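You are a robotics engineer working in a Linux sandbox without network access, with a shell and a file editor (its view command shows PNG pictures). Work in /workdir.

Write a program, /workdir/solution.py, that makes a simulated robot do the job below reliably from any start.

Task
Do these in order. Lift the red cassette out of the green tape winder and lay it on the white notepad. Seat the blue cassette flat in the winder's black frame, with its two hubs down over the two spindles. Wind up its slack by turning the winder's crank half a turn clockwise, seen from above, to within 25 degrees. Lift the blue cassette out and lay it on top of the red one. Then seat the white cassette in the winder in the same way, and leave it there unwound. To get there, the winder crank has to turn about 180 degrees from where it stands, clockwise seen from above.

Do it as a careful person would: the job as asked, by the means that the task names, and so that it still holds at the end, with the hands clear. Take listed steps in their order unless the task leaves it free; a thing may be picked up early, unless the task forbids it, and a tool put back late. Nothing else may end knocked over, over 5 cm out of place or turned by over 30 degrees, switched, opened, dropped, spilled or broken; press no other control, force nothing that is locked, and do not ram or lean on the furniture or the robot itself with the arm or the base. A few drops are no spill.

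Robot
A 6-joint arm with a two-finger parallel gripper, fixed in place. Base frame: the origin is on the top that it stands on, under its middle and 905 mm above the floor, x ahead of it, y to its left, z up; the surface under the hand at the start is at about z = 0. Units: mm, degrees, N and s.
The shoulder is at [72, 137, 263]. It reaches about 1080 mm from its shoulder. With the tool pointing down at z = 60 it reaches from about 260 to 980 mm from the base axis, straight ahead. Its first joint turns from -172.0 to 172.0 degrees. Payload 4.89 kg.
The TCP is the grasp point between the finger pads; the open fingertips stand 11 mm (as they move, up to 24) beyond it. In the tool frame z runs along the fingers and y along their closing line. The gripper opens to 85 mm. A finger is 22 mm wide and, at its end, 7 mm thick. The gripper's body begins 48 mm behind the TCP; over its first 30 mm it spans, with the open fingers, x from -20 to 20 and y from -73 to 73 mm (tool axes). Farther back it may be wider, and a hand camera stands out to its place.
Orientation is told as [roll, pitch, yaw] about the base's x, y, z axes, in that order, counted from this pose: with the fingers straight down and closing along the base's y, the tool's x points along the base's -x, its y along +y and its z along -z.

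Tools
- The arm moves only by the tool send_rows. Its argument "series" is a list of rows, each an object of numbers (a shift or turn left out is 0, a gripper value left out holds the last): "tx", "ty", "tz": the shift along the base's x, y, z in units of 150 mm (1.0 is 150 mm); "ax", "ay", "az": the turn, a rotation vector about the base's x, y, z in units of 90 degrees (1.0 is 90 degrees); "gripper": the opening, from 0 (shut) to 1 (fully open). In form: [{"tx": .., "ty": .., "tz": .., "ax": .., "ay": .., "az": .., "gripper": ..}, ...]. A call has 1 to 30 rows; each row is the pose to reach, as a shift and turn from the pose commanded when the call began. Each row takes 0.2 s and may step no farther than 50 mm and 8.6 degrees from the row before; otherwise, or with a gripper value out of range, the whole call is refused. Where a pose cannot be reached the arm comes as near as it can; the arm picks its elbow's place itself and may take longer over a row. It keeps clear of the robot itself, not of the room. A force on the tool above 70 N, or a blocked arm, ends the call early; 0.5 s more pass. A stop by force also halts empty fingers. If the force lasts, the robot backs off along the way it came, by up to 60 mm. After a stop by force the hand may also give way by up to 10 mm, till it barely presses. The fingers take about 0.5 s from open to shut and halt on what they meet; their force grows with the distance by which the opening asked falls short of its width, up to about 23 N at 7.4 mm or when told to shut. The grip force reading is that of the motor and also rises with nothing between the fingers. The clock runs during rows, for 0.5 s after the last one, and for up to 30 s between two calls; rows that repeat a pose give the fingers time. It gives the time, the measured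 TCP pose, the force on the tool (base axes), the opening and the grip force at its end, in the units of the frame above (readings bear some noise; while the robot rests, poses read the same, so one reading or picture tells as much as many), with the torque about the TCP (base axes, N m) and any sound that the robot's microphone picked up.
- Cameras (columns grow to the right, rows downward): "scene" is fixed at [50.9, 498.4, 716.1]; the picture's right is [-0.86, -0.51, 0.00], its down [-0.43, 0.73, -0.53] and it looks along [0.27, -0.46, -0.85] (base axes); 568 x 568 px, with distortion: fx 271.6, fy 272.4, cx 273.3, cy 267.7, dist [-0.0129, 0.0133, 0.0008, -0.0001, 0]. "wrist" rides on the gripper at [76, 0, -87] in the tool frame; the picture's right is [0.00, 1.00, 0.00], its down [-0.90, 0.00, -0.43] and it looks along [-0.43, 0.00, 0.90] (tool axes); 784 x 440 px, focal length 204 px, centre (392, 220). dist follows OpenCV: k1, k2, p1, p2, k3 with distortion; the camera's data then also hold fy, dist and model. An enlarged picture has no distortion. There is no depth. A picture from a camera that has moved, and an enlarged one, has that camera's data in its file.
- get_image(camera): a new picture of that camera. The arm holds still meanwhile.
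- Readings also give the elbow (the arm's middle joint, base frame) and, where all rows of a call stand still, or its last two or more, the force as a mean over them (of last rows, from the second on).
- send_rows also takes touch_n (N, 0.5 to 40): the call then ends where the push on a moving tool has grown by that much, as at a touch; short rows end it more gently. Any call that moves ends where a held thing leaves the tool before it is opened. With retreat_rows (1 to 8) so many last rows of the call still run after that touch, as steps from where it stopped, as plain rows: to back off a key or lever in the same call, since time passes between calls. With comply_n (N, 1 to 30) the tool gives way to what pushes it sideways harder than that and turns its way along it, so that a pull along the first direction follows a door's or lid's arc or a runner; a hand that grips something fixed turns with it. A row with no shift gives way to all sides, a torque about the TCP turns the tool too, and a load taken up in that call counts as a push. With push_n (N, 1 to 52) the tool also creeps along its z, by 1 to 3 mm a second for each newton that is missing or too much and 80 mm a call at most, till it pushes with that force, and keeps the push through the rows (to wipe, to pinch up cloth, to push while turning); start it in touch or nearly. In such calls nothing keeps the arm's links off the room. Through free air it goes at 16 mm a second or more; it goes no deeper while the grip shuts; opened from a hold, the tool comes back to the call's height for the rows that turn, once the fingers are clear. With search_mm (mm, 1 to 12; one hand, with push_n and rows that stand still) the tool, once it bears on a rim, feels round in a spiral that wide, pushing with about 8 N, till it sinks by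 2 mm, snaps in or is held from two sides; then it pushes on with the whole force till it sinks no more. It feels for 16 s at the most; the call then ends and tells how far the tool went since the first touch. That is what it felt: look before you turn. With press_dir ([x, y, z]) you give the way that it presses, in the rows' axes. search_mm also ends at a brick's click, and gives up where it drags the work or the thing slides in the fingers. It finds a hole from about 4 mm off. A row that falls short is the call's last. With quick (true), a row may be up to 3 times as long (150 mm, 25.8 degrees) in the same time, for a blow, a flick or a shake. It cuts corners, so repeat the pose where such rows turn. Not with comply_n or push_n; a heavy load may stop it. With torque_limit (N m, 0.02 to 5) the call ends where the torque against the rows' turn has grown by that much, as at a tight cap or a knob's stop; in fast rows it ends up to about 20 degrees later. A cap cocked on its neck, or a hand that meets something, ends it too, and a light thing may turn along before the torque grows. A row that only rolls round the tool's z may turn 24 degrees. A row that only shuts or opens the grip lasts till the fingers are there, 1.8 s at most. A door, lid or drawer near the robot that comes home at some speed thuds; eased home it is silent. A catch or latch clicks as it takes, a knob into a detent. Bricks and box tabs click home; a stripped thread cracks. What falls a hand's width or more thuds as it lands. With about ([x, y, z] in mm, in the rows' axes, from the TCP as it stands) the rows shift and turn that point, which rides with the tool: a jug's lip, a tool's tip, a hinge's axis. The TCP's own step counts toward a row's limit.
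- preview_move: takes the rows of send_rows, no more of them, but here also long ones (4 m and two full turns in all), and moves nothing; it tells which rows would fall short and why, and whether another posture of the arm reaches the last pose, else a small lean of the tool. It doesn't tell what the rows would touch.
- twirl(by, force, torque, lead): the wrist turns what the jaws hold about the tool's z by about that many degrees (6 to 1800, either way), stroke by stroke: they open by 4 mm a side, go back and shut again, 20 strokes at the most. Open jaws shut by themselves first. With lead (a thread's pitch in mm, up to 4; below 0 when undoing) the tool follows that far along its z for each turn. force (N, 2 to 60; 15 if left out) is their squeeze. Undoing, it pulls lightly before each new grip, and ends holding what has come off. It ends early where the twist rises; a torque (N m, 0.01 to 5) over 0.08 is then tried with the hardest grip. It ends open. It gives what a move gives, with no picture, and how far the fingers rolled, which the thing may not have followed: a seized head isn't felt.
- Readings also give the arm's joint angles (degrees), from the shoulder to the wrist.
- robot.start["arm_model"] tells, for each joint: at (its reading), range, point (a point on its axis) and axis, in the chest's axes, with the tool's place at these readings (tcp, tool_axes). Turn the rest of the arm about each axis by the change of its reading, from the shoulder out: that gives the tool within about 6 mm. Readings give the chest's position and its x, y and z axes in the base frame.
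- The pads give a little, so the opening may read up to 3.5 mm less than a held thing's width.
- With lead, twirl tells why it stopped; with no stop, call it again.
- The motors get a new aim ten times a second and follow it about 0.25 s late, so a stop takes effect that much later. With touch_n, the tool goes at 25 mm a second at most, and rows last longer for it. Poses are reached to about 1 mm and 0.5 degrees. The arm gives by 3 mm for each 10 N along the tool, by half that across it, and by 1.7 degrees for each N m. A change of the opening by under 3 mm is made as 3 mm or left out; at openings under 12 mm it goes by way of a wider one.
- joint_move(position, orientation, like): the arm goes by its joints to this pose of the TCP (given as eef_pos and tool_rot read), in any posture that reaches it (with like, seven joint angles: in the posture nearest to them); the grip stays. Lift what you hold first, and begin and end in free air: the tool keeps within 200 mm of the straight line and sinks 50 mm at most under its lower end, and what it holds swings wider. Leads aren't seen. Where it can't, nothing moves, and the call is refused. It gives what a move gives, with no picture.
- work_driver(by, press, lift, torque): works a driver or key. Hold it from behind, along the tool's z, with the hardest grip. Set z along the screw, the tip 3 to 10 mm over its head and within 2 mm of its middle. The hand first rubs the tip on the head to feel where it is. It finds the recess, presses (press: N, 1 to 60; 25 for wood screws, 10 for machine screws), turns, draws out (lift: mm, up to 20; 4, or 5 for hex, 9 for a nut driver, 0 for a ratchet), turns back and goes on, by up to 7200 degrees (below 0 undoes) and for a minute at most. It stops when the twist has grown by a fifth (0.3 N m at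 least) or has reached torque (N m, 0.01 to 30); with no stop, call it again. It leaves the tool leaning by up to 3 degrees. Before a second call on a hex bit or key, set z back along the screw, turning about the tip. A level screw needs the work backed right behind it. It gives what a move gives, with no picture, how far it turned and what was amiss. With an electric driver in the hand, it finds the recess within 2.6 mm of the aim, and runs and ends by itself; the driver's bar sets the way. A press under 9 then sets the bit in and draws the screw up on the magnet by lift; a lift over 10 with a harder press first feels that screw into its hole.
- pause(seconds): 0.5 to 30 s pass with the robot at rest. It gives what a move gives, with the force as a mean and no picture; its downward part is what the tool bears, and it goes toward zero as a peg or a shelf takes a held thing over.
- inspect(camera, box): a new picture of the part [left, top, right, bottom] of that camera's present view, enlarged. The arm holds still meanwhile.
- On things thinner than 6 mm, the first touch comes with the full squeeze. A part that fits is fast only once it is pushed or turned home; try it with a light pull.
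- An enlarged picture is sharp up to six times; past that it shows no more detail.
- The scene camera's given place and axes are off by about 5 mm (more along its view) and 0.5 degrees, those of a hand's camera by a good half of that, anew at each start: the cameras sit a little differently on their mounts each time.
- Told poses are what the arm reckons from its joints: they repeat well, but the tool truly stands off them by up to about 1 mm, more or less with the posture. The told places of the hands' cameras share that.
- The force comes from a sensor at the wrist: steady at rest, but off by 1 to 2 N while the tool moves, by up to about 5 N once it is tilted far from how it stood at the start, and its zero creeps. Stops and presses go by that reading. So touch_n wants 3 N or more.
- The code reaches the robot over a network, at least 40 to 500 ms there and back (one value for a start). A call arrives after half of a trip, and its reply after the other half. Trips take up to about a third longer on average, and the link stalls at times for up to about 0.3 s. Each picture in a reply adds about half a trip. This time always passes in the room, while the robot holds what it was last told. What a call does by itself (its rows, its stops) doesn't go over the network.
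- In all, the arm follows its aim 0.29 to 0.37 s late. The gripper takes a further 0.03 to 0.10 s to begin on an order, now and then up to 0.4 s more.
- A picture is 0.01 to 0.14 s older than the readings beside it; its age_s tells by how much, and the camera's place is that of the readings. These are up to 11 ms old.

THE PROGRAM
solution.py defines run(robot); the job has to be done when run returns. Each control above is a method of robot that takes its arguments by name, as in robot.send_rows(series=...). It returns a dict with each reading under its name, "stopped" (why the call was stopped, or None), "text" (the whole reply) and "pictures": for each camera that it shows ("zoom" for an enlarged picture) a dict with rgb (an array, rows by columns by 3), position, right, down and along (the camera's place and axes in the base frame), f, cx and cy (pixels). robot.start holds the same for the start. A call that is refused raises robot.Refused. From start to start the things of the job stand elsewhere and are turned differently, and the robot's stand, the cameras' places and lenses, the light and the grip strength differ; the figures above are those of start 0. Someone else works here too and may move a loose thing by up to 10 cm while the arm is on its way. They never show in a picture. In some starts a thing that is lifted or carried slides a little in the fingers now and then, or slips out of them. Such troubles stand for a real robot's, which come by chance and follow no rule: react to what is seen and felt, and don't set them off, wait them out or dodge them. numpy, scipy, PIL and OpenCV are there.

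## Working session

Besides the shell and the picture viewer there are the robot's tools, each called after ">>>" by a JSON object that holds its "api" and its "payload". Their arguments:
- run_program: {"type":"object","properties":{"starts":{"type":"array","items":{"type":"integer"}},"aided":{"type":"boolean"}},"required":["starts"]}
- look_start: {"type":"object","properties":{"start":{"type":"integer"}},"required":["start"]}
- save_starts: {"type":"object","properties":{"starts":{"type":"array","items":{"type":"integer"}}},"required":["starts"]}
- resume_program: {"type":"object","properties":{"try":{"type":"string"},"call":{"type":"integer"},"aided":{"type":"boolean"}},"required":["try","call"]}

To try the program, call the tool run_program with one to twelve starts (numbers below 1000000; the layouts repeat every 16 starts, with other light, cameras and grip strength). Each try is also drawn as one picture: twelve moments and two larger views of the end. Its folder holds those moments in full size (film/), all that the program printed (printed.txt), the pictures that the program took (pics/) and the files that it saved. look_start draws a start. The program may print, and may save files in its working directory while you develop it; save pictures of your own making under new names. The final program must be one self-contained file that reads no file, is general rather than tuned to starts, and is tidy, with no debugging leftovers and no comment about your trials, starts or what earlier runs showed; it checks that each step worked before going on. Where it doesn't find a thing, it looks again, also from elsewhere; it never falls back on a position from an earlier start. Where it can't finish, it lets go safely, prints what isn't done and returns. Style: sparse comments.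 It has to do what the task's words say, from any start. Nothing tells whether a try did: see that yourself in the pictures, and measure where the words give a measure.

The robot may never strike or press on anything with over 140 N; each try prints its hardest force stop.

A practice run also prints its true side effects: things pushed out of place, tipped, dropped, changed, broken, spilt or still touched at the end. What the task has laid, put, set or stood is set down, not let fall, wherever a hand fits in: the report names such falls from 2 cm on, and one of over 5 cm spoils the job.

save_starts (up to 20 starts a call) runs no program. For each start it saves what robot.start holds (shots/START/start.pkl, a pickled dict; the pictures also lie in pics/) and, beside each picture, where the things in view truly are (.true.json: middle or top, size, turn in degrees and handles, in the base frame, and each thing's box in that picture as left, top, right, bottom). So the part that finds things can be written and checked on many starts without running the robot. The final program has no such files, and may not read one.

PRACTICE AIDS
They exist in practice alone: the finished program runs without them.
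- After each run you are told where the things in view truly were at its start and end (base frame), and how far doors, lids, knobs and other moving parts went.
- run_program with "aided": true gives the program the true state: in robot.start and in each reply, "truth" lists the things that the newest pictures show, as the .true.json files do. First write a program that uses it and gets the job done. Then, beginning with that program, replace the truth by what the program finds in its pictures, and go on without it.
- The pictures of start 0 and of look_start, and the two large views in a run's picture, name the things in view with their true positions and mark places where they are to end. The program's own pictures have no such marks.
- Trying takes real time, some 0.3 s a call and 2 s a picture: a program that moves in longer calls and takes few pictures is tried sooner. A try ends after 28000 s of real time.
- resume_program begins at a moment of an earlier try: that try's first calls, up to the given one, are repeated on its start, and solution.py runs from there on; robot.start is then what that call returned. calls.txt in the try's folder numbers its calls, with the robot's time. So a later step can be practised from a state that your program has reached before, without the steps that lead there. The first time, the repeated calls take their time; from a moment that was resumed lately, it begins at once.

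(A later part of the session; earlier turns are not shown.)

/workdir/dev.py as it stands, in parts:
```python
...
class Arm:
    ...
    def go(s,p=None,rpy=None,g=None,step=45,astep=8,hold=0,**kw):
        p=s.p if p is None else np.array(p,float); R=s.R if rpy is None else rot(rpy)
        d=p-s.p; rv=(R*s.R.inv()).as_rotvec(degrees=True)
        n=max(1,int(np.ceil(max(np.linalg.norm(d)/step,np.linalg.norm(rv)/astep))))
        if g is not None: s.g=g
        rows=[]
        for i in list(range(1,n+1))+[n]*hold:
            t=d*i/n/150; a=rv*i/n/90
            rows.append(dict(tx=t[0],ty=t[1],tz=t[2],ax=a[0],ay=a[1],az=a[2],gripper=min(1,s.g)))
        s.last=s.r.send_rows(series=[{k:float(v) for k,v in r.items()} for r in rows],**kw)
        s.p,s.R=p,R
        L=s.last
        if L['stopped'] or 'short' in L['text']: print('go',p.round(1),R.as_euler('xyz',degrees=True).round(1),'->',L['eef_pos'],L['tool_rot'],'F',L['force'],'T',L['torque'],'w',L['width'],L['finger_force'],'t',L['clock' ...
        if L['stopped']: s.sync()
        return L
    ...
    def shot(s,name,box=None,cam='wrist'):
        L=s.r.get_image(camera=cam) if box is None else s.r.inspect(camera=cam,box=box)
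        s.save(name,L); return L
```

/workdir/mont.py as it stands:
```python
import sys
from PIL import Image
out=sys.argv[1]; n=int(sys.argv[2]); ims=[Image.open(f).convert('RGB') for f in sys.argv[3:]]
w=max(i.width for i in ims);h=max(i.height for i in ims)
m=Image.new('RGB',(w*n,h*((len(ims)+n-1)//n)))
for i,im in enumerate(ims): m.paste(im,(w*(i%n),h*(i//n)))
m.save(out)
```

```bash
cd /workdir; d=$(ls -d runs/* | tail -1); cat $d/printed.txt|cut -c1-160;  python3 mont.py /tmp/m.png 2 $(ls $d/pics/*.png | grep -v 000_ | tail -8)
```

```text
go [ 640. -150.  150.] [  0.   0. -90.] -> [640.0, -150.7, 150.0] [0.1, 0.1, -90.1] F [-0.7, -0.1, 0.0] T [0.0, -0.09, -0.01] w 68.0 0.1 t 3.4 None []
go [ 657. -150.   70.] [  0.   0. -90.] -> [656.6, -149.8, 69.8] [0.1, -0.1, -89.9] F [0.1, -0.4, 1.0] T [0.05, 0.02, 0.0] w 68.0 0.1 t 4.8 None []
go [ 657. -150.   22.] [  0.   0. -90.] -> [656.6, -149.8, 22.3] [0.1, 0.0, -89.9] F [0.0, -0.2, 0.0] T [0.04, 0.0, 0.0] w 68.0 0.1 t 7.7 None []
   gap 28
go [ 657. -150.   34.] [  0.   0. -90.] -> [656.3, -149.8, 33.7] [0.1, 0.0, -89.9] F [0.6, 0.0, 0.0] T [-0.01, 0.1, -0.01] w 68.0 0.1 t 8.9 None []
go [ 657. -150.   70.] [  0.1   0.  -89.9] -> [658.0, -150.2, 70.3] [0.2, -0.1, -89.9] F [-0.6, -0.4, -1.2] T [0.05, -0.08, -0.02] w 68.0 0.0 t 10.1 None []
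go [ 653. -150.   70.] [  0.   0. -90.] -> [653.7, -150.3, 70.1] [0.2, 0.0, -89.9] F [0.0, -0.3, -0.4] T [0.04, 0.02, -0.01] w 68.0 0.1 t 11.3 None []
go [ 653. -150.   22.] [  0.   0. -90.] -> [653.5, -150.4, 22.4] [0.1, 0.0, -89.9] F [-0.5, -0.6, 0.0] T [0.07, -0.07, -0.01] w 68.0 0.0 t 14.2 None []
   gap 24
go [ 653. -150.   34.] [  0.   0. -90.] -> [653.7, -150.4, 34.3] [0.1, 0.0, -89.9] F [-0.7, -0.4, 0.1] T [0.05, -0.1, 0.0] w 68.0 0.0 t 15.4 None []
go [ 653. -150.   70.] [  0.1   0.  -89.9] -> [653.2, -149.2, 69.9] [0.2, -0.1, -89.9] F [-1.0, -0.5, -0.5] T [0.06, -0.13, -0.03] w 68.0 0.1 t 16.6 None []
go [ 649. -150.   70.] [  0.   0. -90.] -> [648.7, -149.7, 69.5] [0.1, 0.0, -89.9] F [0.1, -0.6, -0.2] T [0.07, 0.02, 0.0] w 68.0 0.1 t 17.9 None []
go [ 649. -150.   22.] [  0.   0. -90.] -> [648.9, -149.5, 22.1] [0.1, 0.0, -89.9] F [-0.3, -0.4, -0.1] T [0.04, -0.03, 0.0] w 68.0 0.0 t 20.8 None []
   gap 20
go [ 649. -150.   34.] [  0.   0. -90.] -> [649.0, -149.7, 34.1] [0.2, -0.1, -89.9] F [-0.8, 0.3, -0.8] T [-0.03, -0.1, -0.01] w 68.0 0.2 t 22.0 None []
go [ 649. -150.   70.] [  0.2  -0.1 -89.9] -> [649.1, -150.3, 70.4] [-0.2, 0.0, -89.9] F [-0.3, -0.9, 0.0] T [0.1, -0.04, -0.02] w 68.0 0.1 t 23.3 None []
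go [ 645. -150.   70.] [  0.   0. -90.] -> [645.1, -149.9, 70.1] [-0.3, 0.0, -90.4] F [-0.5, -0.2, -0.7] T [0.03, -0.06, 0.0] w 68.0 0.1 t 24.5 None []
go [ 645. -150.   22.] [  0.   0. -90.] -> [645.5, -150.2, 21.8] [-0.4, 0.0, -90.4] F [-0.2, 0.4, 0.5] T [-0.06, -0.02, 0.0] w 68.0 0.1 t 27.4 None []
   gap 16
go [ 645. -150.   34.] [  0.   0. -90.] -> [644.9, -149.5, 33.9] [-0.3, 0.0, -90.4] F [0.3, -0.2, -1.3] T [0.03, 0.04, 0.0] w 68.0 0.1 t 28.6 None []
go [ 645. -150.   70.] [ -0.3   0.  -90.4] -> [644.8, -150.7, 69.9] [-0.3, 0.0, -90.4] F [-0.8, -0.9, -0.1] T [0.12, -0.11, -0.01] w 68.0 0.1 t 29.8 None []
go [ 641. -150.   70.] [  0.   0. -90.] -> [641.4, -150.2, 70.0] [-0.3, 0.0, -89.9] F [-0.6, -0.7, 0.3] T [0.1, -0.09, 0.0] w 68.0 0.1 t 31.0 None []
go [ 641. -150.   22.] [  0.   0. -90.] -> [641.7, -150.5, 39.1] [-0.3, 0.0, -89.9] F [1.1, 0.0, -1.2] T [0.02, -0.11, -0.03] w 67.5 0.1 t 33.5 stopped in row 2
   gap 12
go [ 641.7 -150.5   51.1] [ -0.3   0.  -89.9] -> [640.5, -150.4, 51.6] [-0.3, 0.0, -89.9] F [0.1, -0.4, 0.2] T [0.05, 0.02, -0.01] w 68.0 0.1 t 34.7 None []
go [ 641. -150.   70.] [ -0.3   0.  -89.9] -> [641.9, -149.8, 70.2] [-0.3, 0.0, -89.9] F [-0.1, 0.6, -0.3] T [-0.09, -0.01, -0.01] w 68.0 0.1 t 35.9 None []
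go [ 640. -150.  130.] [0. 0. 0.] -> [640.6, -150.2, 130.3] [0.2, 0.0, -0.1] F [-0.9, -0.1, 0.3] T [0.0, -0.13, -0.01] w 0.0 18.4 t 39.4 None []
go [ 582.5 -200.    90. ] [0. 0. 0.] -> [582.9, -200.0, 89.9] [0.3, -0.1, -0.2] F [-0.2, -0.2, -0.1] T [0.02, -0.02, -0.01] w 0.0 18.5 t 40.9 None []
go [ 582.5 -200.    55. ] [0. 0. 0.] -> [583.0, -199.8, 69.5] [0.2, 0.1, -0.2] F [-0.2, -0.6, 1.8] T [0.05, -0.04, 0.0] w 0.0 18.1 t 43.0 stopped in row 1: the 
   frame
go [ 583.  -199.8   81.5] [ 0.2  0.1 -0.2] -> [582.8, -199.7, 81.0] [0.2, 0.0, -0.2] F [-0.6, -0.1, 0.1] T [0.01, -0.08, -0.01] w 0.0 18.4 t 44.2 None []
go [ 582. -200.   90.] [ 0.2  0.  -0.2] -> [581.8, -200.5, 90.3] [0.2, 0.0, -0.2] F [-0.2, 0.0, -0.2] T [0.0, -0.03, -0.01] w 0.0 18.8 t 45.4 None []
go [ 582.5 -150.    90. ] [0. 0. 0.] -> [582.1, -150.0, 90.2] [0.0, 0.1, 0.3] F [-0.2, -0.4, -0.3] T [0.06, -0.04, 0.0] w 0.0 18.5 t 46.8 None []
go [ 582.5 -150.    55. ] [0. 0. 0.] -> [582.1, -150.5, 63.4] [0.1, 0.1, 0.3] F [-0.1, -0.8, 1.8] T [0.1, 0.0, 0.0] w 0.0 18.6 t 49.2 stopped in row 1: the forc
   top
go [ 582.1 -150.5   75.4] [0.1 0.1 0.3] -> [582.3, -150.4, 75.2] [0.1, 0.0, 0.3] F [-0.7, 0.1, -0.4] T [-0.03, -0.09, -0.01] w 0.0 18.2 t 50.4 None []
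go [ 582. -150.   90.] [0.1 0.  0.3] -> [582.1, -150.2, 89.7] [0.1, 0.1, 0.3] F [-0.2, -0.6, 0.0] T [0.08, -0.02, -0.02] w 0.0 18.5 t 51.6 None []
go [ 582. -150.  130.] [0.1 0.  0.3] -> [581.9, -149.8, 129.9] [0.1, 0.0, 0.3] F [-0.5, -0.2, -0.3] T [0.02, -0.06, -0.02] w 0.0 18.7 t 52.8 None []
go [ 540. -200.  100.] [ 0. 15.  0.] -> [540.5, -200.0, 100.5] [0.1, 15.0, 0.1] F [-0.2, 0.3, 0.0] T [-0.05, -0.04, 0.01] w 71.3 0.0 t 54.2 None []
go [ 540.  -200.    65.9] [ 0. 15.  0.] -> [540.9, -200.2, 66.3] [-0.2, 15.1, 0.0] F [0.0, 0.1, 0.3] T [-0.03, -0.02, 0.0] w 71.3 0.0 t 56.6 None []
go [ 540.  -200.    65.9] [ 0. 15.  0.] -> [540.9, -200.1, 66.4] [-0.2, 15.1, 0.0] F [0.4, 0.1, 0.1] T [-0.03, 0.08, 0.0] w 62.7 22.4 t 58.4 None []
go [ 540.  -200.   110.9] [ 0. 15.  0.] -> [540.2, -199.5, 111.3] [-0.2, 15.1, 0.0] F [0.4, -0.5, -1.1] T [0.05, 0.07, -0.03] w 62.7 22.2 t 61.0 None []
go [ 540.  -190.   110.9] [ 0. 15.  0.] -> [540.4, -189.9, 110.8] [-0.3, 15.1, 0.0] F [-0.5, -0.4, -0.3] T [0.05, -0.09, -0.03] w 62.7 22.5 t 62.2 None []
go [ 540.  -200.   130.9] [ 0. 15.  0.] -> [540.1, -199.7, 131.4] [-0.2, 15.0, 0.0] F [0.4, 0.3, -1.2] T [-0.07, 0.08, 0.0] w 62.7 23.2 t 63.4 None []
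go [ 540.  -200.    80.9] [ 0. 15.  0.] -> [540.2, -199.8, 81.2] [-0.3, 15.1, 0.0] F [0.4, 0.1, -0.3] T [-0.03, 0.04, 0.0] w 62.7 22.8 t 64.8 None []
go [ 540.  -200.    66.4] [ 0. 15.  0.] -> [539.9, -199.9, 66.6] [-0.3, 15.1, 0.0] F [0.2, -0.5, 0.1] T [0.05, 0.0, -0.01] w 62.7 22.6 t 67.2 None []
go [ 540.  -200.    66.4] [ 0. 15.  0.] -> [539.9, -199.8, 66.6] [-0.2, 15.1, 0.0] F [0.1, -0.2, 0.5] T [0.0, 0.0, -0.01] w 71.9 0.1 t 69.0 None []
go [ 540. -200.  100.] [ 0. 15.  0.] -> [540.0, -199.8, 100.1] [-0.2, 15.1, 0.0] F [-0.1, 0.2, -0.9] T [-0.05, 0.0, 0.0] w 71.9 0.1 t 70.2 None []
go [ 520. -200.  100.] [ 0. 25.  0.] -> [521.0, -200.0, 100.5] [-0.2, 25.2, 0.0] F [0.3, 0.1, -0.7] T [-0.03, 0.06, 0.0] w 71.9 0.0 t 71.7 None []
go [ 520.  -200.    66.6] [ 0. 25.  0.] -> [520.5, -200.0, 67.1] [-0.2, 25.3, 0.0] F [0.1, 0.2, -0.4] T [-0.05, 0.02, 0.02] w 71.9 0.1 t 74.0 None []
go [ 520.  -200.    66.6] [ 0. 25.  0.] -> [520.6, -200.0, 67.1] [-0.2, 25.3, 0.0] F [-0.2, 0.7, -0.4] T [-0.1, -0.02, 0.06] w 62.7 22.3 t 75.8 None []
go [ 520.  -200.   111.6] [ 0. 25.  0.] -> [520.7, -200.0, 111.8] [-0.2, 25.3, 0.0] F [-0.1, -0.1, -1.1] T [-0.02, 0.02, -0.01] w 62.7 22.8 t 78.4 None []
go [ 520.  -190.   111.6] [ 0. 25.  0.] -> [520.3, -190.4, 112.2] [-0.2, 25.3, 0.0] F [0.3, -0.5, -1.4] T [0.05, 0.08, -0.04] w 62.7 22.3 t 79.6 None []
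go [ 520.  -200.   131.6] [ 0. 25.  0.] -> [520.7, -199.9, 131.8] [-0.2, 25.3, 0.0] F [-0.2, 1.0, -1.6] T [-0.16, 0.05, 0.06] w 62.7 22.8 t 80.8 None []
go [ 520.  -200.    81.6] [ 0. 25.  0.] -> [520.7, -199.8, 81.5] [-0.2, 25.3, 0.0] F [0.4, 0.3, -0.2] T [-0.05, 0.01, 0.02] w 62.7 23.1 t 82.2 None []
go [ 520.  -200.    67.1] [ 0. 25.  0.] -> [520.6, -200.0, 67.4] [-0.2, 25.3, 0.0] F [0.2, 0.3, -0.7] T [-0.06, 0.03, 0.02] w 62.7 23.2 t 84.6 None []
go [ 520.  -200.    67.1] [ 0. 25.  0.] -> [520.6, -199.9, 67.4] [-0.2, 25.3, 0.0] F [0.3, 0.1, -0.3] T [-0.04, 0.04, 0.0] w 71.9 0.0 t 86.4 None []
go [ 520. -200.  100.] [ 0. 25.  0.] -> [520.5, -199.7, 99.9] [-0.2, 25.2, 0.0] F [0.1, 0.3, -1.6] T [-0.05, 0.09, 0.02] w 71.9 0.0 t 87.6 None []
go [ 540. -200.  100.] [ 0. 25.  0.] -> [540.4, -199.6, 100.4] [-0.2, 25.3, 0.0] F [-0.2, -0.6, -0.3] T [0.06, -0.04, -0.03] w 71.9 0.2 t 88.8 None []
go [ 540.  -200.    66.6] [ 0. 25.  0.] -> [540.4, -199.9, 66.9] [-0.2, 25.3, 0.0] F [0.1, -0.3, -0.5] T [0.02, 0.03, -0.01] w 71.9 0.1 t 91.1 None []
go [ 540.  -200.    66.6] [ 0. 25.  0.] -> [540.4, -199.8, 67.1] [-0.1, 25.3, 0.0] F [-0.3, -0.5, -0.3] T [0.04, 0.0, -0.03] w 62.7 22.8 t 93.0 None []
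go [ 540.  -200.   111.6] [ 0. 25.  0.] -> [540.2, -200.0, 111.8] [-0.1, 25.3, 0.0] F [-0.2, -0.1, -1.4] T [-0.03, 0.01, -0.02] w 62.7 23.1 t 95.5 None []
go [ 540.  -190.   111.6] [ 0. 25.  0.] -> [540.5, -189.7, 111.5] [-0.2, 25.3, 0.1] F [0.4, -0.7, -1.0] T [0.07, 0.04, -0.05] w 62.7 22.6 t 96.7 None []
go [ 540.  -200.   131.6] [ 0. 25.  0.] -> [540.3, -200.1, 131.6] [-0.1, 25.2, 0.0] F [0.4, 0.5, -0.7] T [-0.07, 0.05, 0.02] w 62.7 23.1 t 97.9 None []
go [ 540.  -200.    81.6] [ 0. 25.  0.] -> [540.7, -199.8, 81.6] [-0.1, 25.3, 0.1] F [0.7, 0.3, -0.8] T [-0.06, 0.09, 0.02] w 62.7 22.7 t 99.4 None []
go [ 540.  -200.    67.1] [ 0. 25.  0.] -> [540.7, -199.9, 67.3] [-0.1, 25.3, 0.0] F [-0.2, 0.5, -0.9] T [-0.08, -0.01, 0.04] w 62.7 22.3 t 101.7 None []
go [ 540.  -200.    67.1] [ 0. 25.  0.] -> [540.7, -199.9, 67.2] [-0.1, 25.3, 0.0] F [-0.2, 0.5, -0.5] T [-0.08, 0.0, 0.04] w 71.9 0.1 t 103.5 None []
go [ 540. -200.  100.] [ 0. 25.  0.] -> [540.4, -200.0, 100.7] [-0.2, 25.2, 0.0] F [0.1, 0.5, -1.0] T [-0.09, 0.07, 0.02] w 71.9 0.2 t 104.7 None []
go [ 550. -200.  100.] [ 0. 30.  0.] -> [550.3, -199.8, 100.4] [-0.1, 30.2, 0.0] F [0.1, 0.1, -0.9] T [-0.04, 0.05, 0.0] w 71.9 0.1 t 105.9 None []
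go [ 550.  -200.    66.8] [ 0. 30.  0.] -> [550.4, -199.7, 67.0] [0.0, 30.2, 0.1] F [0.1, -0.4, 0.0] T [0.03, -0.01, -0.02] w 71.9 0.2 t 108.2 None []
go [ 550.  -200.    66.8] [ 0. 30.  0.] -> [550.5, -199.7, 67.2] [-0.1, 30.2, 0.1] F [0.1, -0.2, -0.4] T [0.0, 0.01, 0.0] w 62.7 22.8 t 110.0 None []
go [ 550.  -200.   111.8] [ 0. 30.  0.] -> [550.6, -199.6, 111.7] [0.0, 30.2, 0.1] F [0.3, -0.1, -1.5] T [-0.02, 0.09, -0.02] w 62.7 22.4 t 112.7 None []
go [ 550.  -190.   111.8] [ 0. 30.  0.] -> [550.1, -190.0, 111.6] [-0.1, 30.1, 0.1] F [0.4, 0.3, -1.5] T [-0.07, 0.08, 0.02] w 62.7 22.0 t 113.9 None []
go [ 550.  -200.   131.8] [ 0. 30.  0.] -> [550.3, -199.6, 131.8] [0.0, 30.2, 0.0] F [0.7, 0.1, -1.5] T [-0.06, 0.12, 0.01] w 62.7 22.7 t 115.1 None []
go [ 550.  -200.    81.8] [ 0. 30.  0.] -> [550.5, -199.7, 81.9] [-0.1, 30.2, 0.1] F [0.7, 0.7, -0.6] T [-0.12, 0.07, 0.05] w 62.7 22.3 t 116.5 None []
go [ 550.  -200.    67.3] [ 0. 30.  0.] -> [550.2, -199.8, 67.5] [0.0, 30.2, 0.1] F [-0.2, 0.5, -0.7] T [-0.09, -0.02, 0.05] w 62.7 22.8 t 118.8 None []
go [ 550.  -200.    67.3] [ 0. 30.  0.] -> [550.2, -199.7, 67.5] [0.0, 30.2, 0.1] F [-0.3, 0.3, -0.4] T [-0.06, -0.03, 0.04] w 71.9 0.1 t 120.7 None []
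go [ 550. -200.  100.] [ 0. 30.  0.] -> [550.4, -199.8, 100.1] [-0.1, 30.1, 0.0] F [0.1, 0.4, -0.9] T [-0.07, 0.06, 0.02] w 71.9 0.2 t 121.8 None []
```

View /tmp/m.png

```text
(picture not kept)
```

```bash
cd /workdir; sed -i "s/^        print('go'/        if L['stopped'] or 'short' in L['text']: print('go'/" dev.py; cat > solution.py <<'E'
import sys; sys.path.insert(0,'/workdir')
from dev import *
def run(robot):
    a=Arm(robot)
    T=robot.start['truth']
    th=T if isinstance(T,list) else T.get('things',T)
    pickle.dump(robot.start,open('start.pkl','wb'))
    w=[t for t in th if t['name']=='winder tape well'][0]
    y0=w['yaw']-180; Rz=Rot.from_euler('z',y0,degrees=True); o=np.array(w['top'][:2]+[0])
    def go(p,yaw,lean,local=True,g=None):
        R=Rot.from_euler('z',yaw+(y0 if local else 0),degrees=True)*Rot.from_euler('y',lean,degrees=True)
        a.go(o+Rz.apply(p) if local else p,R.as_euler('xyz',degrees=True),g=g)
    a.shot('fing0',[252,215,532,372])
    a.go(o+Rz.apply([0,150,260]))
    go([130,200,250],0,0); a.shot('surv1')
    go([-120,200,250],0,15); a.shot('surv2')
    go([20,45,160],0,15); a.shot('wind'); a.shot('fing1',[252,215,532,372])
    go([0,0,100],-90,0); a.shot('red90',[242,120,542,320])
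    go([0,0,100],0,0); a.shot('red0',[242,120,542,320])
    go([10,0,95],0,25); a.shot('red25',[242,120,542,320])
    go([0,150,150],0,10)
    n=[t for t in th if t['name']=='notepad'][0]['centre']; d=np.array([n[0]-60,n[1],0]); az=np.degrees(np.arctan2(d[1],d[0]))
    go(np.array([n[0],n[1],130])+d/np.linalg.norm(d)*90,az,20,False); a.shot('pad')
    for i,t in enumerate([t for t in th if t['name']=='cassette' and t['centre'][2]<20][:2]):
        yaw=(t['yaw']-y0+90)%180-90+y0
        go(t['centre'][:2]+[120],yaw,0,False); a.shot('cas%d'%i,[212,100,572,320])
E
```

```text
(no output)
```

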